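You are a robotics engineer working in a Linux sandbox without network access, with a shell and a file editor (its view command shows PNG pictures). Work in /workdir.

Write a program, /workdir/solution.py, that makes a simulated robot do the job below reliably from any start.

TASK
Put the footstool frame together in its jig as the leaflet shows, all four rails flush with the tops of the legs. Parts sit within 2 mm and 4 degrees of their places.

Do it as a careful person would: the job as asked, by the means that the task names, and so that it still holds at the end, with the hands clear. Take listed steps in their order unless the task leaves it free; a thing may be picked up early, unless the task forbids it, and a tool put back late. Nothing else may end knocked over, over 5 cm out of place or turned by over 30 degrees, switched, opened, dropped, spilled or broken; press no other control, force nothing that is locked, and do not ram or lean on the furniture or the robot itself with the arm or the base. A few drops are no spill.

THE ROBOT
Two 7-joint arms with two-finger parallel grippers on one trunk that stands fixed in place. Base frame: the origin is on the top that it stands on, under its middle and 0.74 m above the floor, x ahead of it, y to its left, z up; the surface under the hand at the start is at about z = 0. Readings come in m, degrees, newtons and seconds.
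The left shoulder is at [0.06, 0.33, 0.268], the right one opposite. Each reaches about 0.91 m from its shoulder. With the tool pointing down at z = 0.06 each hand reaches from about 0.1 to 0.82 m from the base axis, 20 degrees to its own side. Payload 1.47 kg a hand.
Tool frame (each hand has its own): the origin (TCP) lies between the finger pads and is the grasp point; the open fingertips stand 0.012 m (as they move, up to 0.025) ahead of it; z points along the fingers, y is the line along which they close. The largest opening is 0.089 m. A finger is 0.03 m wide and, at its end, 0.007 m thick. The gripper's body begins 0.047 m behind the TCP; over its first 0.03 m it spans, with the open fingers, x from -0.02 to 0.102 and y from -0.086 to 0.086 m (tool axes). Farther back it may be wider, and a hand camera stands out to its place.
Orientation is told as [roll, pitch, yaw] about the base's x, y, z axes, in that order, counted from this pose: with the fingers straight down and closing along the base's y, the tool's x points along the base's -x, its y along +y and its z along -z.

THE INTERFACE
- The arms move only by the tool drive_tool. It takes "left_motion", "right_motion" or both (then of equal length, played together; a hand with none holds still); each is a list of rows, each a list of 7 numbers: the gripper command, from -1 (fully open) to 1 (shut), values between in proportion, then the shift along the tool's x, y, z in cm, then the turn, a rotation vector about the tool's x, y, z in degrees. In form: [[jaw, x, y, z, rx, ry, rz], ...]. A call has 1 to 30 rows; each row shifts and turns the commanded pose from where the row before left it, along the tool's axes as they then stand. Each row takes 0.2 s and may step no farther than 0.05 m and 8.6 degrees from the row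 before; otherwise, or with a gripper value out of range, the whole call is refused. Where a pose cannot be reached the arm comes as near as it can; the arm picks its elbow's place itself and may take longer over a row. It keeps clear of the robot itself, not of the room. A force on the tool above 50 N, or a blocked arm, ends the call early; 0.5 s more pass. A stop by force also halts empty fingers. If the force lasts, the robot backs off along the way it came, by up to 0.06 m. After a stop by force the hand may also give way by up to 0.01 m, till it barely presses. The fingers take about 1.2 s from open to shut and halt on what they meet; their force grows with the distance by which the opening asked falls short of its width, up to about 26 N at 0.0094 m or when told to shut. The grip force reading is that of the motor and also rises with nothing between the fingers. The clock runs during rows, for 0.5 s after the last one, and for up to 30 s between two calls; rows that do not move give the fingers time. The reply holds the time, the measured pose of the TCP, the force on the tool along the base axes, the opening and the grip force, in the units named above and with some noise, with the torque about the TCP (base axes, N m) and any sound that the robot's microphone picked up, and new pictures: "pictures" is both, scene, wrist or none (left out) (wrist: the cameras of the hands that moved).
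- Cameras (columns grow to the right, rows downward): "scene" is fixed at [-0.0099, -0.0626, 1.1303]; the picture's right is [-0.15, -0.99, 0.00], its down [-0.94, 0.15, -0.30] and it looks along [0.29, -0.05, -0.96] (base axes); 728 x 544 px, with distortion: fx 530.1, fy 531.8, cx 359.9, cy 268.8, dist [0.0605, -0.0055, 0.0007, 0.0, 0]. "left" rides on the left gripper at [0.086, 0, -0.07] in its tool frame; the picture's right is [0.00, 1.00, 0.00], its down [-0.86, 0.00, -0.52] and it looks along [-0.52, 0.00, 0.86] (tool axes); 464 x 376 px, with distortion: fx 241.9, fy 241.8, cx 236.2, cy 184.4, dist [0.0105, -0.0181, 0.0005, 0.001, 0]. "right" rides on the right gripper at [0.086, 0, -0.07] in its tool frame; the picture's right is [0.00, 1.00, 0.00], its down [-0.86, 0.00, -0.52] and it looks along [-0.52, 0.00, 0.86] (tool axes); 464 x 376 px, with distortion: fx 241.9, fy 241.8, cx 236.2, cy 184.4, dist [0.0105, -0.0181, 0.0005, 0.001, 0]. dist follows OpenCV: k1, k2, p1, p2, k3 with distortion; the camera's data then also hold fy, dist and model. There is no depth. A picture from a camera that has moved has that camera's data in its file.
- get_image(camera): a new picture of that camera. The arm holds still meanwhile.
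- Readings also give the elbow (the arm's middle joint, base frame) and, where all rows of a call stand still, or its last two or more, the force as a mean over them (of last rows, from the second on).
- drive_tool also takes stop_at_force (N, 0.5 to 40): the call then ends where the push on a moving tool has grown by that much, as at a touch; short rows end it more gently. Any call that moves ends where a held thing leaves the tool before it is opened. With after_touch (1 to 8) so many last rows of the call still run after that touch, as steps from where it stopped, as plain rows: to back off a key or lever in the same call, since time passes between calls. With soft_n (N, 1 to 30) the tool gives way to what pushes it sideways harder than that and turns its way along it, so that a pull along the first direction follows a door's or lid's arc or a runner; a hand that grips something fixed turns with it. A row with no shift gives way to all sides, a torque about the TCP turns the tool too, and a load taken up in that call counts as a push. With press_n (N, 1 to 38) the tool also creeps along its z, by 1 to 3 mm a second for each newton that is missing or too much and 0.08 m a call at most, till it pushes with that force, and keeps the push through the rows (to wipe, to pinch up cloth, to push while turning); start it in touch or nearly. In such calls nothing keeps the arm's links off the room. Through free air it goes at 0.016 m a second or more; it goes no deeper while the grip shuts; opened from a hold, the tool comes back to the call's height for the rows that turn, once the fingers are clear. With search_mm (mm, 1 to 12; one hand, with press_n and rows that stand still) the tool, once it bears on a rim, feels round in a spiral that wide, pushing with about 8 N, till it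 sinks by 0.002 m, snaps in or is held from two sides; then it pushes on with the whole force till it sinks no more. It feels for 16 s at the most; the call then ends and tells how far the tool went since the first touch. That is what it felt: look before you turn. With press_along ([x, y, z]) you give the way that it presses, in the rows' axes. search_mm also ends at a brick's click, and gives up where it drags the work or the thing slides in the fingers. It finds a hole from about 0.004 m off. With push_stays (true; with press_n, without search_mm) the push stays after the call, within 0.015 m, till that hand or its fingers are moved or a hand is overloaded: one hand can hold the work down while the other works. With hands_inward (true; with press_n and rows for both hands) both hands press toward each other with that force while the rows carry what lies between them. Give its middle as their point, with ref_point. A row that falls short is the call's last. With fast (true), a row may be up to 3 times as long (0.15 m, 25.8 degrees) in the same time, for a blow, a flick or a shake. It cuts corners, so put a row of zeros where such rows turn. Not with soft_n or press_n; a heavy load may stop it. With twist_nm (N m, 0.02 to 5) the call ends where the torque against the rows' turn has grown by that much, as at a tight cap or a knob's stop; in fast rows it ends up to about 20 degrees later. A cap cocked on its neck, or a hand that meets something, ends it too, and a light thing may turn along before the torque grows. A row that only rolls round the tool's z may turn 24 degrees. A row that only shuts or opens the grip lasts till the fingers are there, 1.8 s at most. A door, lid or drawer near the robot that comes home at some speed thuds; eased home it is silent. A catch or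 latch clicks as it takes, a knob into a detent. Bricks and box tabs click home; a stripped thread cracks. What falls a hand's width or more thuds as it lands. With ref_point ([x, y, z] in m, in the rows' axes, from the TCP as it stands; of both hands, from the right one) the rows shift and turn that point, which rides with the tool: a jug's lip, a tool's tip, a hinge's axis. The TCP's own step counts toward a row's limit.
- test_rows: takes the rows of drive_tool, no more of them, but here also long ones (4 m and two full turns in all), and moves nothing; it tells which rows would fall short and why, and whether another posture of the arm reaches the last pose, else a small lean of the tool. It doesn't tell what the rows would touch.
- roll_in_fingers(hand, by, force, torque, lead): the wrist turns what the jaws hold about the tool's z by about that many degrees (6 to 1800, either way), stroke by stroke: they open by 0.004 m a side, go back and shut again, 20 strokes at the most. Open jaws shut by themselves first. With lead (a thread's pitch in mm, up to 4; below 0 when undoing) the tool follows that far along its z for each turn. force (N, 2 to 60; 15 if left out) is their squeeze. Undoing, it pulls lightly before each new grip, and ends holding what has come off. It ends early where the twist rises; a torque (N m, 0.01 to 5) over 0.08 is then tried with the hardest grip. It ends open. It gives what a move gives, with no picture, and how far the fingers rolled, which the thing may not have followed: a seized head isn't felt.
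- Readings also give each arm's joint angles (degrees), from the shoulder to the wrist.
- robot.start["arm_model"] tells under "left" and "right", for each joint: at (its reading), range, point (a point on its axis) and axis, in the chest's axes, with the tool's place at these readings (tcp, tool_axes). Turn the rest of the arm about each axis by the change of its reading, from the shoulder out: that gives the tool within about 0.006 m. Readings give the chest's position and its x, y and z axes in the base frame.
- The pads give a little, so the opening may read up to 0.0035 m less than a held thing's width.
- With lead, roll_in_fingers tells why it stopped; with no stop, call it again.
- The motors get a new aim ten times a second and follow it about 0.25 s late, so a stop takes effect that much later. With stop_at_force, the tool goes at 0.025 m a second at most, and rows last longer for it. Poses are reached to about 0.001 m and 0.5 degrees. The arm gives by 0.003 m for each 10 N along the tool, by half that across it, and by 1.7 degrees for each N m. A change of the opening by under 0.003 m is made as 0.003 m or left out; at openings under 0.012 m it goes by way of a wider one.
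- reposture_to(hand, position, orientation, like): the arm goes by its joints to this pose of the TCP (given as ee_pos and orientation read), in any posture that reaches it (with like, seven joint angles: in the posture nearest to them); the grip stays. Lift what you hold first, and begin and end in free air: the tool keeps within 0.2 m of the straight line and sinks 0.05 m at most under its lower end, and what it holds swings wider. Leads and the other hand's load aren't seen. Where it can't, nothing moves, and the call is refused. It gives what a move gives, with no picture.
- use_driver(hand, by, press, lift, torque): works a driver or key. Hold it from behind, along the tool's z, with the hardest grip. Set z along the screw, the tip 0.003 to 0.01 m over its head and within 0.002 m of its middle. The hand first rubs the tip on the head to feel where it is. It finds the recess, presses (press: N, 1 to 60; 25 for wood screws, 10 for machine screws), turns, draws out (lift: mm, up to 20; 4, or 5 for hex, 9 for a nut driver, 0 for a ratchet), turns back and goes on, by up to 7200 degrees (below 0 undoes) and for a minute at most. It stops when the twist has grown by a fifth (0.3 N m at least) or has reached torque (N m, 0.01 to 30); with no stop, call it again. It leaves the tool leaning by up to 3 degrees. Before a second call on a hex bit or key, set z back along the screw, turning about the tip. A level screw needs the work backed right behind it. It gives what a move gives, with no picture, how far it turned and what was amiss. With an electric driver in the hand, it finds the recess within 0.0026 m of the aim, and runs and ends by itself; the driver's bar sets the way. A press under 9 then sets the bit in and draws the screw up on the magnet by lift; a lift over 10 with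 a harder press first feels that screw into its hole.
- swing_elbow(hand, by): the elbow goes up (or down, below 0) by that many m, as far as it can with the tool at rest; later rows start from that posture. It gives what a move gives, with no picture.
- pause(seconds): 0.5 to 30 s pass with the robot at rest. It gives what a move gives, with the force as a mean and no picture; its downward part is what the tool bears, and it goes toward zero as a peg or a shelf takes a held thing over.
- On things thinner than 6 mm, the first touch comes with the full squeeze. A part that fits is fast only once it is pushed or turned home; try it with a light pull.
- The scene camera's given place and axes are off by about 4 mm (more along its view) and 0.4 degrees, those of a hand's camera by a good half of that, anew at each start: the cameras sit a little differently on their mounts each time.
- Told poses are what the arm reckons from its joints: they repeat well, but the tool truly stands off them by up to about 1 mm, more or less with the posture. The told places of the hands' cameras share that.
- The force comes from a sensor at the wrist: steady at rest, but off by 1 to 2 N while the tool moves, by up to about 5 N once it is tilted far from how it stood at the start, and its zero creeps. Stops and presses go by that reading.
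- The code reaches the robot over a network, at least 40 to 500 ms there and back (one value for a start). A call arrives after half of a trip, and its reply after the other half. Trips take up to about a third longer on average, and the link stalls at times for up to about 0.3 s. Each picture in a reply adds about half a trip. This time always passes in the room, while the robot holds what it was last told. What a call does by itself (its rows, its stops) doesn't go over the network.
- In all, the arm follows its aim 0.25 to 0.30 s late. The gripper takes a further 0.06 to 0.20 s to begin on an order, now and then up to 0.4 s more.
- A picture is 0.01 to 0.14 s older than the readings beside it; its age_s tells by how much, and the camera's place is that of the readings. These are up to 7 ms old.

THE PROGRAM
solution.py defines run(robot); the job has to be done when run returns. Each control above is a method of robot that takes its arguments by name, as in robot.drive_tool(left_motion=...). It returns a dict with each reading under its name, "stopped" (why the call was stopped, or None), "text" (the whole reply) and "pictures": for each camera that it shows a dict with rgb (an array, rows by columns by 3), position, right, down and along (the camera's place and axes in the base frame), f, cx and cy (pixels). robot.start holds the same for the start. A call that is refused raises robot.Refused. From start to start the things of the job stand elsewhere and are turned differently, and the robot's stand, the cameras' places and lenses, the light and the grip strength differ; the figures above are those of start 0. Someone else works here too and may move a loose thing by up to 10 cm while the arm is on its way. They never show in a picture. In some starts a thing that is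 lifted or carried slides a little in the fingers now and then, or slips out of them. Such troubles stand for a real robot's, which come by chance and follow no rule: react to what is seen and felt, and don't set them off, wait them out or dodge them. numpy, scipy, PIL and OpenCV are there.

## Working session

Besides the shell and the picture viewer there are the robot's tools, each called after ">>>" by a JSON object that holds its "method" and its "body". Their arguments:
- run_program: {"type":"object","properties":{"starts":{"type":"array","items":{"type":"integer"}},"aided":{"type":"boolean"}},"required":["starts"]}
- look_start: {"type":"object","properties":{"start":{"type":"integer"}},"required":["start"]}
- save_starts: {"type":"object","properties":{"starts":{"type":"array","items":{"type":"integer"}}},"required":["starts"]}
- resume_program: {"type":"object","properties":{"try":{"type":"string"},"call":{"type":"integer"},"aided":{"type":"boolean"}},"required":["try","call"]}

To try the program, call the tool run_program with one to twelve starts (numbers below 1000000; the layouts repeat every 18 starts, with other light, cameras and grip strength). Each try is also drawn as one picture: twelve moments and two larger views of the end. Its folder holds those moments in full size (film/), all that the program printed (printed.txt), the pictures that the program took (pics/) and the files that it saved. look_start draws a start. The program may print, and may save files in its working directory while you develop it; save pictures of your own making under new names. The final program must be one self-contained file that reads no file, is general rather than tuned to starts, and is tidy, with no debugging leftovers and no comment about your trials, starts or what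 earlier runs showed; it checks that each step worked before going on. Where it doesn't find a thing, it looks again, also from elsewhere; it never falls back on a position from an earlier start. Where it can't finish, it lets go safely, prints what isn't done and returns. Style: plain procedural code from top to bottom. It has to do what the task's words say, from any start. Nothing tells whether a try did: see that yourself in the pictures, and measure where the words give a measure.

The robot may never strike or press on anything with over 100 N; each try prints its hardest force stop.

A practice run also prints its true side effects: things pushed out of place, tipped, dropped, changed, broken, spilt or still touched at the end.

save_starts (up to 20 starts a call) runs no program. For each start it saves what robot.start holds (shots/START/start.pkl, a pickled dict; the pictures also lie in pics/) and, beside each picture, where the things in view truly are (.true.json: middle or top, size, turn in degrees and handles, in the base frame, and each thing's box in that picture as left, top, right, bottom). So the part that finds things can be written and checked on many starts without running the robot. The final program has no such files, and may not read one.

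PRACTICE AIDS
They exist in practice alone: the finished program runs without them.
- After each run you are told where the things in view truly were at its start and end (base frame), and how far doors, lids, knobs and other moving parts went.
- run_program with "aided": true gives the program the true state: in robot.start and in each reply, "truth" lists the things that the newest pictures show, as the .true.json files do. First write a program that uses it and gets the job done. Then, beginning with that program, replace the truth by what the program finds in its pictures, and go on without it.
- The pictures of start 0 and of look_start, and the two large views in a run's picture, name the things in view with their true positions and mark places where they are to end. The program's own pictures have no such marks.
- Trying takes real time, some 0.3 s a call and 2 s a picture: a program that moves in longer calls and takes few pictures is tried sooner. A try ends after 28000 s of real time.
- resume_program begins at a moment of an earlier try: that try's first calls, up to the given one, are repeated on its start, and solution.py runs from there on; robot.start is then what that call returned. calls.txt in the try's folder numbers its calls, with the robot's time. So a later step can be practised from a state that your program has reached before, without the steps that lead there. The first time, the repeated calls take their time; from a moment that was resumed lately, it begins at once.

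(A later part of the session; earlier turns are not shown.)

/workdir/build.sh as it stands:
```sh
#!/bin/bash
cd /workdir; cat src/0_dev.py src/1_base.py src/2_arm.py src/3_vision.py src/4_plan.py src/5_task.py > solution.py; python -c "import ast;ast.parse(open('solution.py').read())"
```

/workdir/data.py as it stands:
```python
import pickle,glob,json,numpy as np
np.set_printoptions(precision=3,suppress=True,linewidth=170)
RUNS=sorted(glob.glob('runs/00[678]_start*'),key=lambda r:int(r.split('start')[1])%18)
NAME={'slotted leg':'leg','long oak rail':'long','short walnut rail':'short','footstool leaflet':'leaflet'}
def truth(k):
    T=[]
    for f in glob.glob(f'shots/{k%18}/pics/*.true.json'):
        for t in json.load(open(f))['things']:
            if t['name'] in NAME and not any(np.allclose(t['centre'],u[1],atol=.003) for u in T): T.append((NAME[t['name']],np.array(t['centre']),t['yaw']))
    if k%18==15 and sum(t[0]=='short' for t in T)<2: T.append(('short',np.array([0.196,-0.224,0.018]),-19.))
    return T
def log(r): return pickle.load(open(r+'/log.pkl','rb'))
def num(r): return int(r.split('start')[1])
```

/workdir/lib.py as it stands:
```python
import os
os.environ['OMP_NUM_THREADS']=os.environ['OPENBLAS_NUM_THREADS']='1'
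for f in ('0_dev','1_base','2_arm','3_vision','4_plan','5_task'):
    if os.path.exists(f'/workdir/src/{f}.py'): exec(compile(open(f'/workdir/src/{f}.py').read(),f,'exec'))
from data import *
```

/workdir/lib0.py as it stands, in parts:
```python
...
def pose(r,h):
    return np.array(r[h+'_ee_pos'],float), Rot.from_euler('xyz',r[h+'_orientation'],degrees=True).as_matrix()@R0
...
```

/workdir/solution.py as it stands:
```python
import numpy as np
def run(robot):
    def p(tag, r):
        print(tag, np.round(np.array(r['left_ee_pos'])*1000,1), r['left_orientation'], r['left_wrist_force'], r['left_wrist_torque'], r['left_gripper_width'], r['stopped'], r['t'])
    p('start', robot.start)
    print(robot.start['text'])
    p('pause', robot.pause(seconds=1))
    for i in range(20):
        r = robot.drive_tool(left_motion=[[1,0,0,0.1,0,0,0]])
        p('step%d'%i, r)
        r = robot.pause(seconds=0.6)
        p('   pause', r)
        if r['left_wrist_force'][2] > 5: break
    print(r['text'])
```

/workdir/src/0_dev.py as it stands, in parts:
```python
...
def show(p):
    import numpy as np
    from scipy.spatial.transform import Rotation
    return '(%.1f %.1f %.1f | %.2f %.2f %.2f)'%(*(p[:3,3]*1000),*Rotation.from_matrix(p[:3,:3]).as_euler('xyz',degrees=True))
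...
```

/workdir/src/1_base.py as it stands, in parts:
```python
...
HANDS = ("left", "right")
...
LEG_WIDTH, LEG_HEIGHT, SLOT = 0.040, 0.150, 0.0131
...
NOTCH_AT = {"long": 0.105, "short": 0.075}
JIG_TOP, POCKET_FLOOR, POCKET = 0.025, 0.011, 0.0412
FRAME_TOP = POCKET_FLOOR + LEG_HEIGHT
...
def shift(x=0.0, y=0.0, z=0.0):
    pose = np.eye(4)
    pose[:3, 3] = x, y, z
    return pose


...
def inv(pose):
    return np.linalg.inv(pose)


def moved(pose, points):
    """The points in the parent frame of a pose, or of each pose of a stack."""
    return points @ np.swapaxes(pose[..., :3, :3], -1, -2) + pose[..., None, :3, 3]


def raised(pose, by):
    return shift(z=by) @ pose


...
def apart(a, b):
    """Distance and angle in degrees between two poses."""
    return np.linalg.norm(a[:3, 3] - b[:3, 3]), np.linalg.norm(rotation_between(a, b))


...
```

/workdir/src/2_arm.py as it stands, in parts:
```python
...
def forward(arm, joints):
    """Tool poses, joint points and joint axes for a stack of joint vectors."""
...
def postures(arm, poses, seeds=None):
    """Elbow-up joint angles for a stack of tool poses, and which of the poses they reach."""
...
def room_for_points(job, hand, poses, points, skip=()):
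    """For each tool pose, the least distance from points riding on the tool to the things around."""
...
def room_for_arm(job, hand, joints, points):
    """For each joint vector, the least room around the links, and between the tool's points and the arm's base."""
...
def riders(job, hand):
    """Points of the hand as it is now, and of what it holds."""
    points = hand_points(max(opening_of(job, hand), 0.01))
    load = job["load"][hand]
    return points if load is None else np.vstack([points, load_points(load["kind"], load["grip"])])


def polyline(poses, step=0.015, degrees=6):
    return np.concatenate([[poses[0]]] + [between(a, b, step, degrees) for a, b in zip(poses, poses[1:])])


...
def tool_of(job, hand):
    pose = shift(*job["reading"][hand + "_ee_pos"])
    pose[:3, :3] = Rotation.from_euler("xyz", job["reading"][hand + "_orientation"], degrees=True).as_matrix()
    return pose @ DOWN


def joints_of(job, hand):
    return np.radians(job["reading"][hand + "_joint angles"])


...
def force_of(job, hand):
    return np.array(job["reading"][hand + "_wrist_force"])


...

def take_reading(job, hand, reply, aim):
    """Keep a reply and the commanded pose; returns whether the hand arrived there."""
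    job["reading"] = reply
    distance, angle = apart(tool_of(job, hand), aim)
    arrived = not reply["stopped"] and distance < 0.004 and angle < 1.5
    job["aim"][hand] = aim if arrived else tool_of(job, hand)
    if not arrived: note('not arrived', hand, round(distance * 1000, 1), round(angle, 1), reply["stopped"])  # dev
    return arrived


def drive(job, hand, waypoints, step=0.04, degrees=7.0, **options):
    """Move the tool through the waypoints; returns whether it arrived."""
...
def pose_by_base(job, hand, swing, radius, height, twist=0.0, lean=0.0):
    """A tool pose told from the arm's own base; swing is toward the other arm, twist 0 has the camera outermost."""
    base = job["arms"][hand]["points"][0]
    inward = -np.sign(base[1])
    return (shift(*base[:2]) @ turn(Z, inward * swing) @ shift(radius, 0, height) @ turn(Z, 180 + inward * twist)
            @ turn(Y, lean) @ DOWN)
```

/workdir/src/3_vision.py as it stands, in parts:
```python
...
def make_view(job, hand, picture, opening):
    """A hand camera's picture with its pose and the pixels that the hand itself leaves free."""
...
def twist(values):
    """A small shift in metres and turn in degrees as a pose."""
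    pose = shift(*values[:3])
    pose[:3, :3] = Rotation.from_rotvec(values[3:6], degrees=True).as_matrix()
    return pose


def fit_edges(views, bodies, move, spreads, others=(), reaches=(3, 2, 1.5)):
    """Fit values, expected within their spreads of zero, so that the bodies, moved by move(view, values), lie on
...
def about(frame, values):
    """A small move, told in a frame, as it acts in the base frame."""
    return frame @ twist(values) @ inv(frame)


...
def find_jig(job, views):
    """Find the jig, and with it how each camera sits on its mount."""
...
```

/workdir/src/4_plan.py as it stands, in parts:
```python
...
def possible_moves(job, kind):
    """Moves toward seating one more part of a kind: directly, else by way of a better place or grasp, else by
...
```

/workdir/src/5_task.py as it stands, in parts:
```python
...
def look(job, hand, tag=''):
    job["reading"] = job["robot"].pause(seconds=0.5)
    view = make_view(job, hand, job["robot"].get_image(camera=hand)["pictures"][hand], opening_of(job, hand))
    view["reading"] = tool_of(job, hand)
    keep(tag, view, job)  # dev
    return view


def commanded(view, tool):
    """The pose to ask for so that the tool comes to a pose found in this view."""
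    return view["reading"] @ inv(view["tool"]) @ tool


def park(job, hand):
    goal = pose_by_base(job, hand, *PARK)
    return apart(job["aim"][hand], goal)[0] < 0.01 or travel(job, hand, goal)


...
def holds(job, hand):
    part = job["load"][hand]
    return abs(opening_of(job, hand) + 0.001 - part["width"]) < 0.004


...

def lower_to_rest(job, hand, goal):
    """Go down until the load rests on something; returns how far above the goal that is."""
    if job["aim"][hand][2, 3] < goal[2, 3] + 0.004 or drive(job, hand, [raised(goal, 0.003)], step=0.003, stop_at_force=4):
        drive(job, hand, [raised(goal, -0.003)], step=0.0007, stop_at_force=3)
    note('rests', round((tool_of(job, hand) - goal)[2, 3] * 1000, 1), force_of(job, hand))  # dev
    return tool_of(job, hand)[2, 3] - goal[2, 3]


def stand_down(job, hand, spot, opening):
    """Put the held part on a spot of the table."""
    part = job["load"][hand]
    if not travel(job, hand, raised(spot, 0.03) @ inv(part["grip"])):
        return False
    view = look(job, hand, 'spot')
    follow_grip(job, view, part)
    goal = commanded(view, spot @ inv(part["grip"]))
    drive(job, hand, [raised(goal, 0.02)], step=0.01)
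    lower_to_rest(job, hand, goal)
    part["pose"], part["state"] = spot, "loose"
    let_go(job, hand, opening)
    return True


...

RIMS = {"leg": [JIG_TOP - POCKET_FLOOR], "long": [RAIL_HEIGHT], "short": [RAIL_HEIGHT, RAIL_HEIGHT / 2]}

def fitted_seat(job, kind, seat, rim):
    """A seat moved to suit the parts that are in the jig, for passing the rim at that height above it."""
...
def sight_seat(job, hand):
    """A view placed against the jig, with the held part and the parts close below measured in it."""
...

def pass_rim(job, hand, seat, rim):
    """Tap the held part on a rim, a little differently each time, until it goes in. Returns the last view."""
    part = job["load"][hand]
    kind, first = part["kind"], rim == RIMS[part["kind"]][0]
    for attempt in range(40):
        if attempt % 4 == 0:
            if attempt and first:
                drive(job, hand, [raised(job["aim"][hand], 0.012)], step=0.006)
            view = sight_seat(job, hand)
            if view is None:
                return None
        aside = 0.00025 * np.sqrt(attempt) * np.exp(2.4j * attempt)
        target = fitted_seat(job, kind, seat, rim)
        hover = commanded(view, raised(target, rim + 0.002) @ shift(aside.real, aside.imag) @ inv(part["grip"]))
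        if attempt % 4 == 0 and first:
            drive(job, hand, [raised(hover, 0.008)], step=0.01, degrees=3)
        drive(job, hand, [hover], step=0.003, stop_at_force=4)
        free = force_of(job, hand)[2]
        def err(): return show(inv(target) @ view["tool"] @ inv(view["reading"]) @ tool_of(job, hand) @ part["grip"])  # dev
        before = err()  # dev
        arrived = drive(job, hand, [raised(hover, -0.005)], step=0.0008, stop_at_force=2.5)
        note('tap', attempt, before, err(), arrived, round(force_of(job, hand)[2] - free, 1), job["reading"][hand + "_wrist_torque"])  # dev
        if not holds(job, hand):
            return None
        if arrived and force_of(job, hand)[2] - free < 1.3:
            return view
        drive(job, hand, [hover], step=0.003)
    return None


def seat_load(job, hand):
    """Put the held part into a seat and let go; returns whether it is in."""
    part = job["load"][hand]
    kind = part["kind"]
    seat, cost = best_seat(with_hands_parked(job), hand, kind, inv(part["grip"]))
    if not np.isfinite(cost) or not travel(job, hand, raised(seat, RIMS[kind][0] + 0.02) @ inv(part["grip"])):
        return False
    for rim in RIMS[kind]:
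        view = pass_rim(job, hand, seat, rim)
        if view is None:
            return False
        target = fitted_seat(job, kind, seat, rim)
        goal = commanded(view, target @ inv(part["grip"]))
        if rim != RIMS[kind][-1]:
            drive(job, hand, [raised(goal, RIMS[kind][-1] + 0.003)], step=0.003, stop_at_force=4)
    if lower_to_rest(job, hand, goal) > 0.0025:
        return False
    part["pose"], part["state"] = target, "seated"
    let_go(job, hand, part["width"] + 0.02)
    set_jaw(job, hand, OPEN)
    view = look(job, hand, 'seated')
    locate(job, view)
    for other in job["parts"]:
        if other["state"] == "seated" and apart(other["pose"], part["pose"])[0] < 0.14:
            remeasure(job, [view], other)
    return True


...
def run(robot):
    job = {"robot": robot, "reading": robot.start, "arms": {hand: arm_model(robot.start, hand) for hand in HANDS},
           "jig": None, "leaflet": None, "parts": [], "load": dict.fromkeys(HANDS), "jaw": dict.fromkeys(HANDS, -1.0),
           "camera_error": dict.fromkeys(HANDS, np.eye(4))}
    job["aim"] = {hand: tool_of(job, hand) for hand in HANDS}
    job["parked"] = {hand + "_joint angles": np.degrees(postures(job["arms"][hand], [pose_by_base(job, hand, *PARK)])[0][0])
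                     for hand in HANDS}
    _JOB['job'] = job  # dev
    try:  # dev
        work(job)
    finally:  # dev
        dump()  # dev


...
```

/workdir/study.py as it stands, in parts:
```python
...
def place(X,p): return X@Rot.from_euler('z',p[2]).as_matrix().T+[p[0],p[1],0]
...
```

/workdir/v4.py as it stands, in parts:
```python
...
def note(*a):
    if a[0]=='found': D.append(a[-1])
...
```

```bash
cd /workdir && python - <<'EOF'
import re
a=open('src/2_arm.py').read()
a=a.replace('''def take_reading(job, hand, reply, aim):
    """Keep a reply and the commanded pose; returns whether the hand arrived there."""
    job["reading"] = reply
    distance, angle = apart(tool_of(job, hand), aim)
    arrived = not reply["stopped"] and distance < 0.004 and angle < 1.5
    job["aim"][hand] = aim if arrived else tool_of(job, hand)
''','''def take_reading(job, hand, reply, aim):
    """Keep a reply; returns whether the hand arrived at its aim."""
    job["reading"] = reply
    distance, angle = apart(tool_of(job, hand), aim)
    arrived = not reply["stopped"] and distance < 0.005 and angle < 2
''')
a=a.replace('job["aim"][hand]','tool_of(job, hand)')
open('src/2_arm.py','w').write(a)
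t=open('src/5_task.py').read()
t=t.replace('''    job["aim"] = {hand: tool_of(job, hand) for hand in HANDS}\n''','')
t=t.replace('job["aim"][hand]','tool_of(job, hand)')
i=t.index('def lower_to_rest'); j=t.index('def stand_down')
t=t[:i]+'''def lower(job, hand, level, step, force):
    """Go straight down to a height of the TCP or until the push has grown by a force; returns what is left to go."""
    tool = tool_of(job, hand)
    if tool[2, 3] > level:
        drive(job, hand, [raised(tool, level - tool[2, 3])], step=step, stop_at_force=force)
    note('lower', round((tool[2, 3] - level) * 1000, 1), '->', round((tool_of(job, hand)[2, 3] - level) * 1000, 1), force_of(job, hand), job["reading"][hand + "_wrist_torque"])  # dev
    return tool_of(job, hand)[2, 3] - level


def lower_to_rest(job, hand, level):
    """Go down until the load rests on something; returns how far above the expected height that is."""
    for _ in range(3):
        if lower(job, hand, level + 0.003, 0.002, 6) < 0.002:
            break
    return lower(job, hand, level - 0.002, 0.0007, 4) - 0.002


'''+t[j:]
t=t.replace('''    lower_to_rest(job, hand, goal)
    part["pose"], part["state"] = spot''','''    lower_to_rest(job, hand, goal[2, 3])
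    part["pose"], part["state"] = spot''')
i=t.index('def pass_rim'); j=t.index('def seat_load')
t=t[:i]+'''def settle(job, hand, goal):
    """Go to a pose, and again while the joints' friction leaves an end of the load off its place."""
    part = job["load"][hand]
    ends = moved(part["grip"], ENTERS_AT[part["kind"]])
    for _ in range(5):
        if not drive(job, hand, [goal], step=0.003, stop_at_force=4):
            break
        miss = moved(tool_of(job, hand), ends) - moved(goal, ends)
        note('   settle', (miss * 1000).round(2).tolist())  # dev
        if np.abs(miss * [1, 1, 0.3]).max() < 0.00025:
            break


def pass_rim(job, hand, seat, rim):
    """Tap the held part on a rim, a little differently each time, until it goes in. Returns the last view."""
    part = job["load"][hand]
    kind, first = part["kind"], rim == RIMS[part["kind"]][0]
    for attempt in range(16):
        if attempt % 4 == 0:
            if attempt and first:
                drive(job, hand, [raised(tool_of(job, hand), 0.012)], step=0.006)
            view = sight_seat(job, hand)
            if view is None:
                return None
        aside = 0.00025 * np.sqrt(attempt) * np.exp(2.4j * attempt)
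        target = fitted_seat(job, kind, seat, rim)
        hover = commanded(view, raised(target, rim + 0.002) @ shift(aside.real, aside.imag) @ inv(part["grip"]))
        if attempt % 4 == 0 and first:
            drive(job, hand, [raised(hover, 0.008)], step=0.01, degrees=3)
        settle(job, hand, hover)
        free = force_of(job, hand)[2]
        def err(): return show(inv(target) @ view["tool"] @ inv(view["reading"]) @ tool_of(job, hand) @ part["grip"])  # dev
        before = err()  # dev
        left = lower(job, hand, hover[2, 3] - 0.008, 0.0008, 8 if kind == "leg" else 3)
        note('tap', attempt, before, err(), job["reading"]["stopped"] is not None, round(force_of(job, hand)[2] - free, 1), job["reading"][hand + "_wrist_torque"])  # dev
        if not holds(job, hand):
            return None
        if left < 0.0015 and not job["reading"]["stopped"] and force_of(job, hand)[2] - free < 2:
            return view
        drive(job, hand, [raised(tool_of(job, hand), 0.008 - left)], step=0.003)
    return None


'''+t[j:]
t=t.replace('''RIMS = {''','''ENTERS_AT = {"leg": np.array([[0, 0, -LEG_HEIGHT / 2]]), "long": np.outer([-1, 1], NOTCH_AT["long"] * X),
             "short": np.outer([-1, 1], NOTCH_AT["short"] * X)}
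RIMS = {''')
t=t.replace('''            drive(job, hand, [raised(goal, RIMS[kind][-1] + 0.003)], step=0.003, stop_at_force=4)
    if lower_to_rest(job, hand, goal) > 0.0025:''','''            lower(job, hand, goal[2, 3] + RIMS[kind][-1] + 0.003, 0.002, 5)
    if lower_to_rest(job, hand, goal[2, 3]) > 0.0025:''')
open('src/5_task.py','w').write(t)
EOF
grep -n '"aim"' src/*.py; ./build.sh
```

```text
(no output)
```

>>> {"method": "run_program", "body": {"starts": [9,0]}}

```text
start 9: the program ran to its end; ended at 172 s after 103 calls; force stops 0; side effects: none; picture: runs/011_start9/film.png
truly, at the start (base frame, m): slotted leg middle [0.292, 0.153, 0.075], turned -100.0 degrees; slotted leg middle [0.356, 0.122, 0.075], turned -96.0 degrees; slotted leg middle [0.427, 0.231, 0.075], turned 79.0 degrees; long oak rail middle [0.362, -0.292, 0.018], turned -1.0 degrees; short walnut rail middle [0.324, -0.401, 0.018], turned -172.0 degrees; long oak rail middle [0.394, -0.343, 0.018], turned 5.0 degrees; short walnut rail middle [0.281, -0.541, 0.018], turned 158.0 degrees; footstool leaflet middle [0.578, -0.018, 0.133], turned -94.0 degrees
truly, at the end (base frame, m): slotted leg middle [0.292, 0.153, 0.075], turned -100.0 degrees; slotted leg middle [0.181, 0.076, 0.075], turned 113.0 degrees; slotted leg middle [0.356, 0.122, 0.075], turned -96.0 degrees; slotted leg middle [0.405, -0.205, 0.087], turned 0.0 degrees; long oak rail middle [0.362, -0.292, 0.018], turned -1.0 degrees; short walnut rail middle [0.324, -0.401, 0.018], turned -172.0 degrees; long oak rail middle [0.394, -0.343, 0.018], turned 5.0 degrees; short walnut rail middle [0.281, -0.541, 0.018], turned 158.0 degrees; footstool leaflet middle [0.578, -0.018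, 0.133], turned -94.0 degrees
[82|95] jig (330.8 -99.8 0.3 | 0.01 -0.02 0.06) 0.98 (-0.5 -0.2 2.8 | 0.17 -0.09 0.04) (1.4 -1.7 -0.0 | 0.13 0.26 0.31)
[82|96] leaflet (482.3 -11.4 5.0 | -0.01 30.00 -3.63) 0.94 625
[82|100] found leg (356.2 121.6 74.7 | -0.01 0.01 83.76) 0.87
[82|100] found leg (427.8 230.3 74.7 | -0.02 0.01 79.01) 0.87
[82|100] found leg (182.1 76.0 74.6 | -0.01 0.01 22.80) 0.86
[82|100] found leg (292.9 152.6 74.8 | 0.01 0.00 79.06) 0.85
[82|106] found long (362.4 -291.4 17.8 | 0.00 0.00 -0.77) 0.89
[82|106] found long (394.5 -342.7 17.8 | 0.00 0.01 5.56) 0.88
[82|113] found short (325.0 -401.0 18.2 | -0.00 0.01 8.30) 0.88
[82|113] found short (281.8 -540.2 18.3 | 0.00 0.00 157.65) 0.86
[82|123] MOVE left leg (427.8 230.3 74.7 | -0.02 0.01 79.01) (0.0 0.0 50.0 | 180.00 0.00 -90.00) 1.8 0.06 []
[120|157] recheck leg (-0.7 1.7 -0.7 | 0.00 0.03 -0.41) 0.94 227
[120|157] recheck leg (0.0 1.2 -0.4 | -0.01 -0.01 0.08) 0.95 132
[120|157] recheck leg (-0.4 1.1 0.0 | -0.00 0.00 0.07) 0.92 31
[126|163] recheck leg (-0.3 1.0 -0.2 | -0.03 -0.04 0.07) 0.83 148
[130|168] gripped 0.04 27.5 (-0.2 0.4 51.4 | 179.62 0.49 -89.89) 0.85 [-0.1 -0.1  0.1]
[140|187] grip (0.0 0.1 -0.2 | 0.03 0.03 0.03) 0.92 slid (0.0 0.1 -0.2 | 0.03 0.03 0.03) 0.92
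[140|187]    grip now (-0.2 0.4 51.3 | 179.58 0.51 -89.87) 0.9
[140|187] locate [ 1.31 -0.68 -0.4   0.02 -0.04 -0.09] 1.0 172
[142|191]    settle [[-0.86, -0.92, -0.04]]
[143|192]    settle [[0.2, 0.34, -0.35]]
[144|193]    settle [[0.32, 0.04, -0.25]]
[145|194]    settle [[-0.88, 0.28, 0.16]]
[146|196]    settle [[0.01, 0.45, -0.55]]
[149|201] lower 7.5 -> 0.8 [ 0.   0.4 -1.3] [-0.05, 0.01, -0.01]
[149|201] tap 0 (-0.1 0.5 15.5 | -0.04 -0.09 -0.41) (0.1 0.4 8.8 | -0.04 -0.09 -0.41) False -0.1 [-0.05, 0.01, -0.01]
[150|203] lower 5.8 -> 0.1 [ 0.3  0.2 -1.5] [-0.02, 0.05, 0.01]
[152|206] lower 5.1 -> 2.5 [-0.5  0.8  2.3] [0.03, 0.02, 0.01]
[160|215] locate [ 1.82 -0.67 -0.6   0.01 -0.12 -0.02] 0.97 338
[160|215] remeasure leg (75.0 -104.8 85.9 | 0.00 -0.03 -0.20) 0.95 118
[160|222] MOVE right leg (182.1 76.0 74.6 | -0.01 0.01 22.80) (0.0 0.0 50.0 | 180.00 0.00 90.00) 2.1 0.06 []
[169|228] FAILED

start 0: the program ran to its end; ended at 388 s after 260 calls; force stops 0; side effects: none; picture: runs/011_start0/film.png
truly, at the start (base frame, m): slotted leg middle [0.321, 0.193, 0.075], turned 25.0 degrees; slotted leg middle [0.153, 0.176, 0.075], turned -66.0 degrees; slotted leg middle [0.362, 0.371, 0.075], turned 124.0 degrees; slotted leg middle [0.237, 0.368, 0.075], turned -40.0 degrees; long oak rail middle [0.287, -0.263, 0.018], turned -2.0 degrees; short walnut rail middle [0.395, -0.315, 0.018], turned 171.0 degrees; long oak rail middle [0.36, -0.545, 0.018], turned 179.0 degrees; short walnut rail middle [0.249, -0.406, 0.018], turned -167.0 degrees; footstool leaflet middle [0.62, -0.015, 0.133], turned -86.0 degrees
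truly, at the end (base frame, m): slotted leg middle [0.405, -0.155, 0.087], turned 0.0 degrees; slotted leg middle [0.255, -0.155, 0.087], turned -90.0 degrees; slotted leg middle [0.405, 0.055, 0.087], turned 90.0 degrees; slotted leg middle [0.255, 0.055, 0.087], turned 180.0 degrees; long oak rail middle [0.287, -0.263, 0.018], turned -2.0 degrees; short walnut rail middle [0.395, -0.315, 0.018], turned 171.0 degrees; long oak rail middle [0.405, -0.05, 0.144], turned -90.0 degrees; short walnut rail middle [0.249, -0.406, 0.018], turned -167.0 degrees
 0.3 16.5 | -0.13 -0.32 0.23) (-0.4 0.0 10.7 | -0.13 -0.12 0.23) True 0.1 [0.13, 0.01, -0.01]
[301|409]    settle [[0.11, 0.03, 0.02]]
[304|414] lower 8.0 -> 0.5 [-0.3 -0.5 -1.5] [0.05, 0.02, -0.01]
[304|414] tap 1 (0.0 0.3 16.0 | -0.03 0.18 -0.29) (-0.3 -0.3 8.5 | -0.13 0.18 -0.26) False 0.3 [0.05, 0.02, -0.01]
[305|417] lower 5.5 -> -0.7 [ 0.  -0.4 -1.6] [0.04, -0.01, -0.01]
[307|420] not arrived left 2.4 0.0 stopped in row 6 (left hand): the force on the tool changed by as much as was asked; the commanded pose now lies on the row's line, as far along as the tool got
[307|420] lower 4.3 -> 2.3 [-0.4 -0.2  0.2] [0.08, -0.03, 0.0]
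[315|428] locate [ 0.39 -0.59  0.53 -0.02 -0.05 -0.07] 0.85 285
[315|428] remeasure leg (-75.2 105.2 85.9 | 0.01 -0.00 -90.11) 0.88 110
[315|431] MOVE right long (360.3 -544.3 17.6 | -0.00 0.01 -0.57) (40.0 -0.0 12.9 | 180.00 0.00 -0.00) 3.9 0.032 []
[335|449] recheck long (-1.0 -0.7 -0.2 | 0.00 -0.01 -0.07) 0.96 126
[335|449] recheck short (-1.8 -0.5 -0.2 | 0.01 0.01 0.09) 0.96 108
[341|455] recheck long (-0.0 -0.2 -0.1 | 0.01 0.00 0.00) 0.87 78
[344|460] gripped 0.012 25.6 (-40.5 0.9 12.1 | -179.67 -0.13 0.11) 0.84 [-0.1 -1.  -0.2]
[353|476] grip (0.1 -0.0 0.1 | -0.00 0.13 -0.03) 0.91 slid (0.1 -0.0 0.1 | -0.00 0.13 -0.03) 0.91
[353|476]    grip now (-40.4 0.9 12.1 | -179.67 -0.13 0.08) 0.91
[353|476] locate [ 0.91 -1.    0.09 -0.07 -0.02  0.09] 0.79 287
[353|476] remeasure leg (75.1 104.9 85.9 | 0.02 0.03 -0.38) 0.77 31
[356|479]    settle [[0.25, -0.81, -0.01], [0.66, -0.81, 0.41]]
[357|480]    settle [[-0.5, 0.39, -0.41], [-0.46, 0.39, 0.01]]
[357|481]    settle [[-0.65, 0.39, -0.41], [-0.24, 0.39, 0.01]]
[358|483]    settle [[1.5, -0.8, 0.66], [0.07, -0.81, -0.76]]
[359|484]    settle [[0.65, 0.11, -0.16], [1.06, 0.11, 0.62]]
[362|488] lower 8.4 -> -0.4 [-0.2 -0.9 -0.9] [0.18, -0.01, 0.02]
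[362|488] tap 0 (0.1 -0.9 38.2 | 0.04 -0.21 -0.11) (0.6 -0.4 29.4 | 0.04 -0.21 -0.01) False -0.1 [0.18, -0.01, 0.02]
[366|494] lower 26.6 -> -0.5 [ 0.2 -0.8 -1. ] [0.14, 0.02, 0.02]
[368|497] lower 4.5 -> 2.0 [-0.2 -0.6  2.2] [-0.03, 0.01, 0.0]
[375|505] locate [ 1.37 -1.16 -0.07 -0.13 -0.11  0.04] 0.92 506
[375|505] remeasure leg (74.8 104.8 85.9 | 0.03 0.01 -0.16) 0.9 64
[375|505] remeasure leg (74.8 -105.0 85.9 | 0.03 0.05 -0.20) 0.93 96
[375|505] remeasure long (74.7 0.2 143.0 | 0.00 0.01 89.95) 0.9 105
[375|506] MOVE left long (287.7 -263.2 17.7 | -0.00 0.00 177.67) (-40.0 0.0 12.9 | 180.00 0.00 180.00) 4.7 0.023 []
[385|515] FAILED
```

```bash
cd /workdir && cat runs/011_start0/printed.txt | cut -c1-200 | head -150; tail -8 runs/011_start9/calls.txt; tail -8 runs/011_start0/calls.txt
```

```text
[80|91] jig (330.8 -50.1 0.1 | -0.02 -0.01 -0.06) 0.99 (3.1 2.4 1.6 | -0.26 0.14 0.02) (-1.7 0.3 0.2 | 0.12 0.02 -0.19)
[80|93] leaflet (524.6 -22.6 5.0 | -0.01 30.00 4.02) 0.98 564
[80|97] found leg (363.7 371.1 74.5 | -0.00 -0.01 34.20) 0.87
[80|97] found leg (238.7 367.5 74.5 | 0.00 -0.01 50.35) 0.85
[80|97] found leg (154.5 176.2 74.3 | -0.00 0.01 24.26) 0.84
[80|97] found leg (322.4 192.3 74.2 | 0.00 0.01 24.92) 0.83
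[80|103] found long (287.7 -263.2 17.7 | -0.00 0.00 177.67) 0.92
[80|103] found long (360.3 -544.3 17.6 | -0.00 0.01 -0.57) 0.9
[80|109] found short (395.2 -314.8 18.1 | -0.00 -0.00 171.42) 0.88
[80|109] found short (249.7 -405.7 18.1 | -0.00 0.00 12.64) 0.85
[80|117] MOVE right leg (322.4 192.3 74.2 | 0.00 0.01 24.92) (0.0 0.0 50.0 | 180.00 0.00 -0.00) 1.5 0.06 []
[119|150] recheck leg (-1.2 0.4 0.0 | 0.00 0.01 1.03) 0.82 51
[119|150] recheck leg (-1.1 0.9 -0.0 | -0.00 0.01 -0.17) 0.88 55
[119|150] recheck leg (-1.0 -0.4 -0.2 | 0.01 0.01 0.12) 0.84 127
[119|150] recheck leg (-1.5 -0.4 -0.2 | 0.00 -0.02 -0.16) 0.82 132
[125|157] recheck leg (-0.6 -0.3 0.0 | -0.01 -0.04 -0.07) 0.84 146
[128|161] gripped 0.04 25.5 (-0.1 0.6 49.7 | -179.41 0.46 -0.04) 0.85 [-0.3 -0.4 -0.1]
[137|176] grip (-0.3 -0.0 0.4 | 0.05 0.19 -0.00) 0.77 slid (-0.4 -0.0 0.5 | 0.05 0.22 -0.01) 0.78
[137|177]    grip now (-0.1 0.5 49.7 | -179.37 0.54 -0.04) 0.69
[137|177] locate [ 1.55  0.01 -0.3   0.03 -0.01  0.02] 1.0 170
[140|181]    settle [[0.07, 0.57, 0.37]]
[141|182]    settle [[0.18, 0.49, -0.23]]
[141|184]    settle [[0.08, -0.41, 0.77]]
[142|185]    settle [[-0.13, -0.42, -0.11]]
[143|186]    settle [[0.08, -0.17, -0.23]]
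[146|190] lower 7.8 -> -0.3 [-0.5 -0.3 -1.3] [0.05, -0.08, 0.0]
[146|190] tap 0 (0.3 -0.6 15.8 | 0.31 0.18 -0.27) (0.1 -0.3 7.7 | 0.31 0.18 -0.27) False 0.8 [0.05, -0.08, 0.0]
[147|192] lower 4.7 -> -0.5 [-0.2 -0.6 -1.5] [0.1, -0.04, 0.0]
[149|195] not arrived right 2.7 0.1 stopped in row 7 (right hand): the force on the tool changed by as much as was asked; the commanded pose now lies on the row's line, as far along as the tool got
[149|195] lower 4.5 -> 2.7 [-0.7 -0.7  0.2] [0.06, -0.07, 0.0]
[156|205] locate [ 1.38  0.02 -0.57  0.01  0.    0.04] 0.99 339
[156|205] remeasure leg (74.7 -105.0 85.9 | 0.03 0.03 -0.01) 0.99 116
[156|209] MOVE left leg (362.5 370.7 74.5 | 0.00 0.01 35.24) (0.0 0.0 50.0 | 180.00 0.00 -0.00) 2.1 0.06 []
[172|223] recheck leg (0.5 -0.7 -0.3 | -0.00 -0.02 -1.03) 0.89 130
[172|223] recheck leg (0.3 -0.5 -0.3 | -0.00 0.02 -0.44) 0.86 106
[179|231] recheck leg (-1.0 0.1 -0.1 | 0.00 -0.02 -0.03) 0.85 154
[182|235] gripped 0.04 26.0 (-0.3 0.5 49.4 | -179.53 0.41 -0.31) 0.95 [ 0.  -0.2 -0.1]
[190|252] grip (0.1 0.0 -0.0 | 0.02 0.08 -0.01) 0.93 slid (0.1 0.0 -0.0 | 0.02 0.08 -0.01) 0.93
[190|252]    grip now (-0.1 0.5 49.4 | -179.51 0.46 -0.33) 0.93
[190|252] locate [ 1.05 -0.61 -0.02  0.01 -0.    0.06] 0.89 155
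[193|256]    settle [[0.47, -0.55, 0.15]]
[194|258]    settle [[-0.19, 1.15, -0.26]]
[195|260]    settle [[0.27, -1.35, 0.35]]
[196|261]    settle [[0.59, 0.74, -0.16]]
[197|263]    settle [[0.39, -0.46, 0.44]]
[199|267] lower 8.4 -> -0.5 [-0.1 -0.2 -1.9] [0.03, -0.01, 0.0]
[199|267] tap 0 (0.3 -0.7 16.4 | 0.16 -0.08 0.02) (-0.3 -0.8 7.5 | 0.16 -0.08 0.02) False -0.3 [0.03, -0.01, 0.0]
[201|269] lower 4.5 -> -0.9 [ 0.2  0.  -1.7] [0.05, 0.01, 0.0]
[203|272] not arrived left 2.3 0.1 stopped in row 6 (left hand): the force on the tool changed by as much as was asked; the commanded pose now lies on the row's line, as far along as the tool got
[203|272] lower 4.1 -> 2.2 [0.  0.2 0.3] [0.05, 0.0, 0.0]
[210|279] locate [ 0.93 -0.37  0.1   0.01 -0.05  0.05] 0.8 320
[210|279] remeasure leg (74.7 104.8 85.9 | 0.03 0.01 -0.11) 0.81 113
[210|281] MOVE left leg (153.7 175.4 74.1 | 0.00 0.02 24.38) (0.0 0.0 53.1 | -180.00 15.00 -90.00) 3.3 0.06 []
[222|296] recheck leg (0.2 1.4 0.2 | -0.01 -0.03 -0.08) 0.88 128
[228|302] recheck leg (-0.1 0.3 0.3 | -0.01 -0.05 -0.05) 0.86 154
[232|309] gripped 0.04 25.6 (13.4 0.3 50.3 | 164.84 0.67 -90.40) 0.89 [ 0.4 -0.7  0.1]
[240|322] grip (-0.3 0.1 0.0 | -0.01 0.16 0.02) 0.83 slid (-0.3 0.1 0.0 | -0.01 0.16 0.02) 0.83
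[240|322]    grip now (13.4 0.4 50.3 | 164.83 0.66 -90.38) 0.81
[240|322] locate [ 0.51 -0.51  0.28  0.04  0.    0.02] 0.83 165
[243|326]    settle [[0.08, 0.21, 0.6]]
[246|331] lower 8.6 -> -0.6 [-0.9  0.  -1.3] [0.03, 0.1, 0.01]
[246|331] tap 0 (-0.0 0.2 16.6 | 0.00 -0.07 -0.01) (0.1 0.4 7.4 | 0.10 0.12 0.05) False 0.4 [0.03, 0.1, 0.01]
[247|333] lower 4.4 -> -0.1 [-0.4 -0.1 -1.6] [0.03, 0.04, 0.0]
[249|335] not arrived left 2.9 0.1 stopped in row 7 (left hand): the force on the tool changed by as much as was asked; the commanded pose now lies on the row's line, as far along as the tool got
[249|335] lower 4.9 -> 2.9 [-0.2  0.1 -0.1] [0.06, 0.05, 0.03]
[257|344] locate [ 0.83 -0.36  0.13 -0.01 -0.03 -0.02] 0.91 454
[257|344] remeasure leg (-75.0 -105.0 85.8 | -0.01 0.02 -0.15) 0.93 110
[257|345] MOVE left leg (237.9 367.2 74.2 | 0.00 0.03 49.74) (0.0 0.0 53.1 | 180.00 15.00 -0.00) 3.8 0.06 []
[271|362] recheck leg (-0.3 -0.7 -0.1 | -0.01 -0.03 0.69) 0.89 128
[276|367] recheck leg (-0.5 0.3 0.5 | 0.00 -0.03 -0.08) 0.86 154
[279|372] gripped 0.04 25.3 (12.8 0.5 50.4 | -179.49 15.14 -0.03) 0.87 [-0.5 -0.4 -0.6]
[291|392] grip (0.1 0.0 -0.1 | 0.00 -0.02 -0.00) 0.85 slid (0.1 0.0 -0.1 | 0.00 -0.02 -0.00) 0.85
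[291|392]    grip now (12.8 0.5 50.4 | -179.49 15.14 -0.03) 0.86
[291|392] locate [ 0.08 -0.66  0.22  0.01 -0.01 -0.06] 0.83 89
[293|396]    settle [[-0.45, -0.58, 0.32]]
[294|397]    settle [[0.74, 0.0, -0.08]]
[295|399]    settle [[-0.14, -0.47, 0.02]]
[296|400]    settle [[0.17, 0.53, -0.58]]
[297|402]    settle [[0.15, -0.5, 0.52]]
[299|406] not arrived left 2.8 0.2 stopped in row 11 (left hand): the force on the tool changed by as much as was asked; the commanded pose now lies on the row's line, as far along as the tool got
[299|406] lower 8.5 -> 2.7 [ 0.1  0.  -1.6] [0.13, 0.01, -0.01]
[299|406] tap 0 (0.1 0.3 16.5 | -0.13 -0.32 0.23) (-0.4 0.0 10.7 | -0.13 -0.12 0.23) True 0.1 [0.13, 0.01, -0.01]
[301|409]    settle [[0.11, 0.03, 0.02]]
[304|414] lower 8.0 -> 0.5 [-0.3 -0.5 -1.5] [0.05, 0.02, -0.01]
[304|414] tap 1 (0.0 0.3 16.0 | -0.03 0.18 -0.29) (-0.3 -0.3 8.5 | -0.13 0.18 -0.26) False 0.3 [0.05, 0.02, -0.01]
[305|417] lower 5.5 -> -0.7 [ 0.  -0.4 -1.6] [0.04, -0.01, -0.01]
[307|420] not arrived left 2.4 0.0 stopped in row 6 (left hand): the force on the tool changed by as much as was asked; the commanded pose now lies on the row's line, as far along as the tool got
[307|420] lower 4.3 -> 2.3 [-0.4 -0.2  0.2] [0.08, -0.03, 0.0]
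[315|428] locate [ 0.39 -0.59  0.53 -0.02 -0.05 -0.07] 0.85 285
[315|428] remeasure leg (-75.2 105.2 85.9 | 0.01 -0.00 -90.11) 0.88 110
[315|431] MOVE right long (360.3 -544.3 17.6 | -0.00 0.01 -0.57) (40.0 -0.0 12.9 | 180.00 0.00 -0.00) 3.9 0.032 []
[335|449] recheck long (-1.0 -0.7 -0.2 | 0.00 -0.01 -0.07) 0.96 126
[335|449] recheck short (-1.8 -0.5 -0.2 | 0.01 0.01 0.09) 0.96 108
[341|455] recheck long (-0.0 -0.2 -0.1 | 0.01 0.00 0.00) 0.87 78
[344|460] gripped 0.012 25.6 (-40.5 0.9 12.1 | -179.67 -0.13 0.11) 0.84 [-0.1 -1.  -0.2]
[353|476] grip (0.1 -0.0 0.1 | -0.00 0.13 -0.03) 0.91 slid (0.1 -0.0 0.1 | -0.00 0.13 -0.03) 0.91
[353|476]    grip now (-40.4 0.9 12.1 | -179.67 -0.13 0.08) 0.91
[353|476] locate [ 0.91 -1.    0.09 -0.07 -0.02  0.09] 0.79 287
[353|476] remeasure leg (75.1 104.9 85.9 | 0.02 0.03 -0.38) 0.77 31
[356|479]    settle [[0.25, -0.81, -0.01], [0.66, -0.81, 0.41]]
[357|480]    settle [[-0.5, 0.39, -0.41], [-0.46, 0.39, 0.01]]
[357|481]    settle [[-0.65, 0.39, -0.41], [-0.24, 0.39, 0.01]]
[358|483]    settle [[1.5, -0.8, 0.66], [0.07, -0.81, -0.76]]
[359|484]    settle [[0.65, 0.11, -0.16], [1.06, 0.11, 0.62]]
[362|488] lower 8.4 -> -0.4 [-0.2 -0.9 -0.9] [0.18, -0.01, 0.02]
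[362|488] tap 0 (0.1 -0.9 38.2 | 0.04 -0.21 -0.11) (0.6 -0.4 29.4 | 0.04 -0.21 -0.01) False -0.1 [0.18, -0.01, 0.02]
[366|494] lower 26.6 -> -0.5 [ 0.2 -0.8 -1. ] [0.14, 0.02, 0.02]
[368|497] lower 4.5 -> 2.0 [-0.2 -0.6  2.2] [-0.03, 0.01, 0.0]
[375|505] locate [ 1.37 -1.16 -0.07 -0.13 -0.11  0.04] 0.92 506
[375|505] remeasure leg (74.8 104.8 85.9 | 0.03 0.01 -0.16) 0.9 64
[375|505] remeasure leg (74.8 -105.0 85.9 | 0.03 0.05 -0.20) 0.93 96
[375|505] remeasure long (74.7 0.2 143.0 | 0.00 0.01 89.95) 0.9 105
[375|506] MOVE left long (287.7 -263.2 17.7 | -0.00 0.00 177.67) (-40.0 0.0 12.9 | 180.00 0.00 180.00) 4.7 0.023 []
[385|515] FAILED
96 158.9 s drive_tool
97 160.1 s pause
98 160.2 s get_image
99 168.6 s drive_tool
100 170.3 s pause
101 170.4 s get_image
102 171.6 s pause
103 171.8 s get_image
253 375.6 s get_image
254 377.5 s test_rows
255 383.4 s drive_tool
256 385.0 s drive_tool
257 386.4 s pause
258 386.5 s get_image
259 387.7 s pause
260 387.8 s get_image
```

View /workdir/runs/011_start0/film.png

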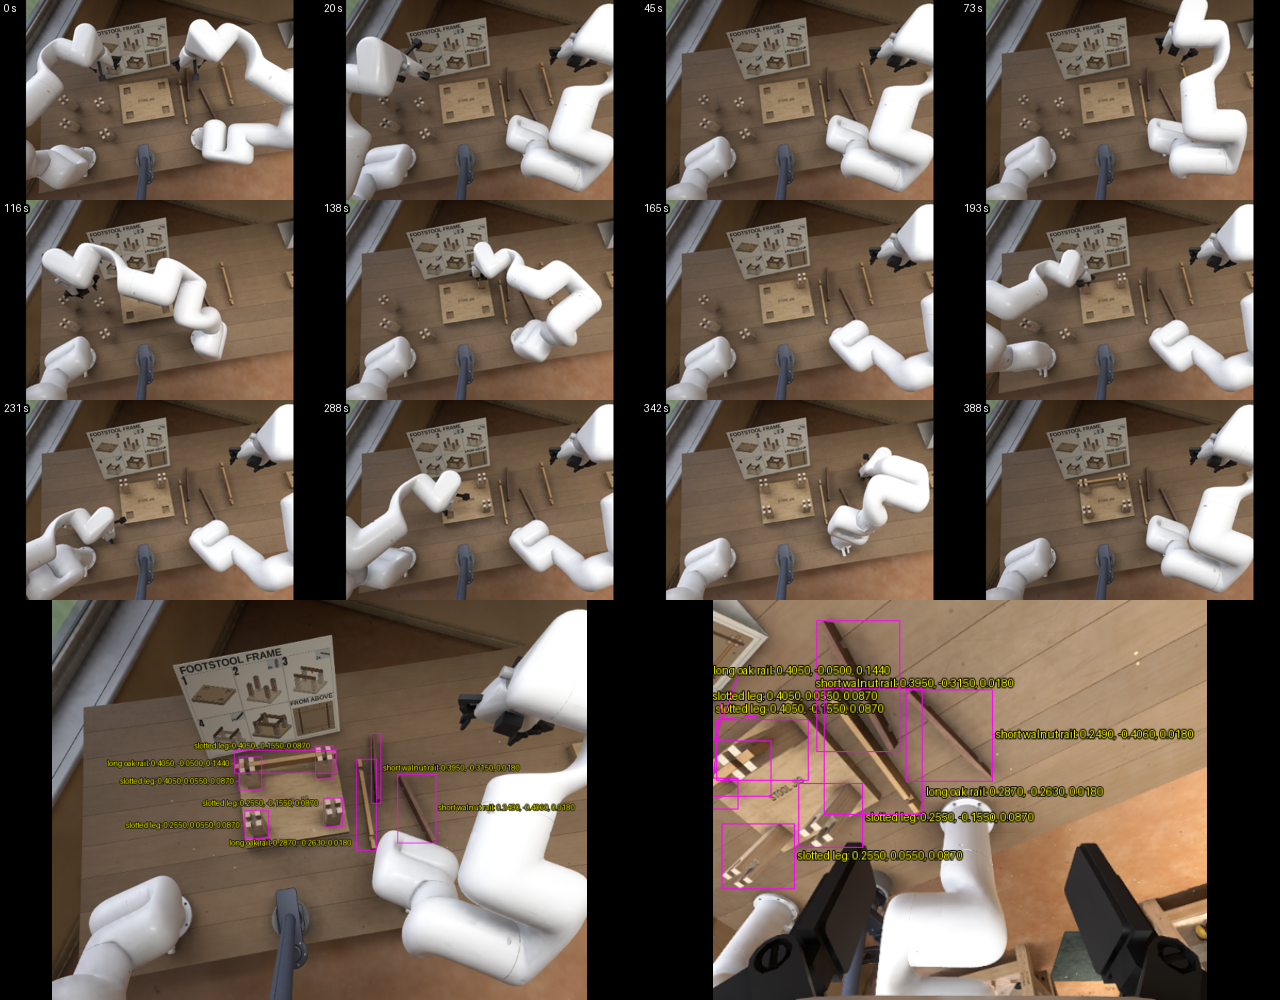

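```bash
cd /workdir && cat > d1.py <<'EOF'
from lib import *
import sys
def why(job,hand,goal):
    arm, start, points = job["arms"][hand], tool_of(job,hand), riders(job, hand)
    skip = [job["load"][hand]]
    end_room = room_for_points(job, hand, [start, goal], points, skip)
    print('start',show(start),'goal',show(goal),end_room, np.degrees(joints_of(job,hand)))
    low = max(start[2, 3], goal[2, 3])
    if np.linalg.norm((start - goal)[:2, 3]) > 0.03 or apart(start, goal)[1] > 10:
        low = max(low, *(pose[2, 3] + OVER_PARTS - moved(pose, points)[:, 2].min() for pose in (start, goal)))
    for level in low + np.array([0.0, 0.03, 0.06, 0.1, 0.14, 0.19, 0.25, 0.32]):
        ends = [raised(start, level - start[2, 3]), raised(goal, level - goal[2, 3])]
        joints, reached = postures(arm, ends)
        print('level',round(level,3),reached,np.degrees(joints).round().tolist())
        if not reached.all(): continue
        count = int(np.abs(joints[1] - joints[0]).max() / 0.35) + 2
        swing = list(forward(arm, np.linspace(joints[0], joints[1], count))[0][1:-1])
        straight = np.array(swing).reshape(-1, 4, 4).copy()
        straight[:, :3, 3] = np.linspace(ends[0][:3, 3], ends[1][:3, 3], count)[1:-1]
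        for middle in (list(straight), swing):
            across = [ends[0]] + middle + [ends[1]]
            path = polyline([start] + across + [goal])
            from_ends = np.linalg.norm(path[:, None, :2, 3] - [start[:2, 3], goal[:2, 3]], axis=2)
            wanted = np.minimum(0.02, (np.minimum(end_room, 0.02) * 0.6 - 0.001 + 0.3 * from_ends).min(1))
            r=room_for_points(job, hand, path, points, skip)
            sparse = path[::2]
            along, reached = postures(arm, sparse)
            ra=room_for_arm(job, hand, along, points)
            print('   ',(r-wanted).min().round(4),(r-wanted).argmin(),len(r),reached.all(),np.nonzero(~reached)[0],np.abs(np.diff(along, axis=0)).max().round(2),ra.min().round(4),ra.argmin())
if __name__=='__main__':
    L=log('runs/011_start9'); e=L[-1]; job=dict(e['job'],reading=e['reading'])
    why(job,'left',pose_by_base(job,'left',*PARK))
    L=log('runs/011_start0'); e=L[-1]; job=dict(e['job'],reading=e['reading'])
    m=next(possible_moves(job,'long')); above=m['part']['pose']@m['grasp']@shift(z=-BACK_OFF)
    why(job,m['hand'],raised(above,max(0,0.33-above[2,3])))
EOF
python d1.py
```

```text
start (406.2 -204.3 210.6 | 179.60 0.30 -90.30) goal (293.9 465.1 420.0 | 180.00 0.00 30.00) [0.044 0.411] [ 41.7  37.2  23.4  70.3 -14.2  75.8 -25.9]
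level 0.42 [False  True] [[57.0, 47.0, -0.0, 17.0, 0.0, 115.0, -33.0], [-30.0, -36.0, -0.0, 117.0, -0.0, 99.0, -0.0]]
level 0.45 [False  True] [[57.0, 45.0, -0.0, 17.0, 0.0, 116.0, -33.0], [-30.0, -34.0, -0.0, 110.0, -0.0, 104.0, -0.0]]
level 0.48 [False  True] [[57.0, 43.0, -0.0, 17.0, 0.0, 118.0, -33.0], [-30.0, -31.0, -0.0, 103.0, -0.0, 108.0, -0.0]]
level 0.52 [False  True] [[57.0, 41.0, -0.0, 17.0, 0.0, 119.0, -33.0], [-30.0, -27.0, -0.0, 92.0, -0.0, 115.0, -0.0]]
level 0.56 [False  True] [[57.0, 39.0, -0.0, 17.0, 0.0, 121.0, -33.0], [-30.0, -21.0, -0.0, 79.0, 0.0, 122.0, -0.0]]
level 0.61 [False  True] [[57.0, 36.0, -0.0, 17.0, 0.0, 123.0, -33.0], [-30.0, -11.0, -0.0, 57.0, 0.0, 133.0, -0.0]]
level 0.67 [False False] [[57.0, 33.0, -0.0, 17.0, 0.0, 125.0, -33.0], [-30.0, 2.0, -0.0, 30.0, 0.0, 147.0, -0.0]]
level 0.74 [False False] [[57.0, 31.0, -0.0, 17.0, 0.0, 127.0, -33.0], [-30.0, 1.0, -0.0, 28.0, 0.0, 148.0, -0.0]]
start (292.8 466.1 418.6 | 179.80 -0.20 30.00) goal (327.7 -264.9 330.0 | -180.00 -0.00 -2.33) [0.398 0.055] [-16.5 -37.3  -8.2 117.5  -4.8  99.3   6.2]
level 0.419 [ True False] [[-30.0, -37.0, -0.0, 118.0, 0.0, 99.0, -0.0], [66.0, 48.0, 0.0, 17.0, -0.0, 113.0, 63.0]]
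level 0.449 [ True False] [[-30.0, -34.0, -0.0, 111.0, 0.0, 103.0, -0.0], [66.0, 46.0, 0.0, 17.0, -0.0, 115.0, 63.0]]
level 0.479 [ True False] [[-30.0, -32.0, -0.0, 104.0, 0.0, 108.0, -0.0], [66.0, 44.0, 0.0, 17.0, -0.0, 116.0, 63.0]]
level 0.519 [ True False] [[-30.0, -27.0, -0.0, 93.0, 0.0, 114.0, -0.0], [66.0, 42.0, 0.0, 17.0, -0.0, 118.0, 63.0]]
level 0.559 [ True False] [[-30.0, -21.0, -0.0, 80.0, 0.0, 121.0, -0.0], [66.0, 39.0, 0.0, 17.0, -0.0, 119.0, 63.0]]
level 0.609 [ True False] [[-31.0, -11.0, -0.0, 59.0, 0.0, 133.0, -0.0], [66.0, 37.0, 0.0, 17.0, -0.0, 121.0, 63.0]]
level 0.669 [False False] [[-31.0, 2.0, -0.0, 31.0, 0.0, 147.0, -0.0], [66.0, 34.0, 0.0, 17.0, -0.0, 123.0, 63.0]]
level 0.739 [False False] [[-30.0, 1.0, -0.0, 28.0, 0.0, 148.0, -0.0], [66.0, 31.0, 0.0, 17.0, -0.0, 125.0, 63.0]]
```

```bash
cd /workdir && python - <<'EOF'
import re
b=open('src/1_base.py').read()
b=b.replace('JIG_TOP, POCKET_FLOOR, POCKET = 0.025, 0.011, 0.0412','JIG_TOP, POCKET_FLOOR, POCKET = 0.025, 0.012, 0.0412')
open('src/1_base.py','w').write(b)
EOF
cat > d2.py <<'EOF'
from lib import *
import sys
# estimate the height of the jig's top and pocket floor from the surveys
res=[]
for r in RUNS:
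    L=[e for e in log(r) if 'picture' in e]
    job={"camera_error":dict.fromkeys(HANDS,np.eye(4))}
    views=[make_view(job,e['hand'],e['picture'],e['opening']) for e in L]
    job['jig']=None
    import io,contextlib
    with contextlib.redirect_stdout(io.StringIO()): find_jig(job,views)
    views=[make_view({"camera_error":dict.fromkeys(HANDS,np.eye(4))},e['hand'],e['picture'],e['opening']) for e in L]
    guess=job['jig']; guess[2,3]=0
    def move(view, values):
        error = values[6:12] if view["hand"] == "left" else values[12:]
        return inv(about(view["camera"], error)) @ about(guess, values)
    spreads=(0.005,0.005,0.005,0.05,0.05,4)+(0.002, 0.002, 0.003, 0.2, 0.2, 0.25)*2
    v,s,c=fit_edges(views,[("jig",guess)],move,spreads,reaches=(4,3,2,1.5))
    p=guess@twist(v)
    print(r,show(p),round(s,2),(v[6:9]*1000).round(1),(v[12:15]*1000).round(1),flush=True)
    res.append(np.r_[p[:3,3]*1000,v[6:9]*1000,v[12:15]*1000])
print(np.mean(res,0),np.std(res,0))
EOF
python d2.py
```

```text
Traceback (most recent call last):
  File "/workdir/d2.py", line 6, in <module>
    L=[e for e in log(r) if 'picture' in e]
                            ^^^^^^^^^^^^^^
ValueError: The truth value of an array with more than one element is ambiguous. Use a.any() or a.all()
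```

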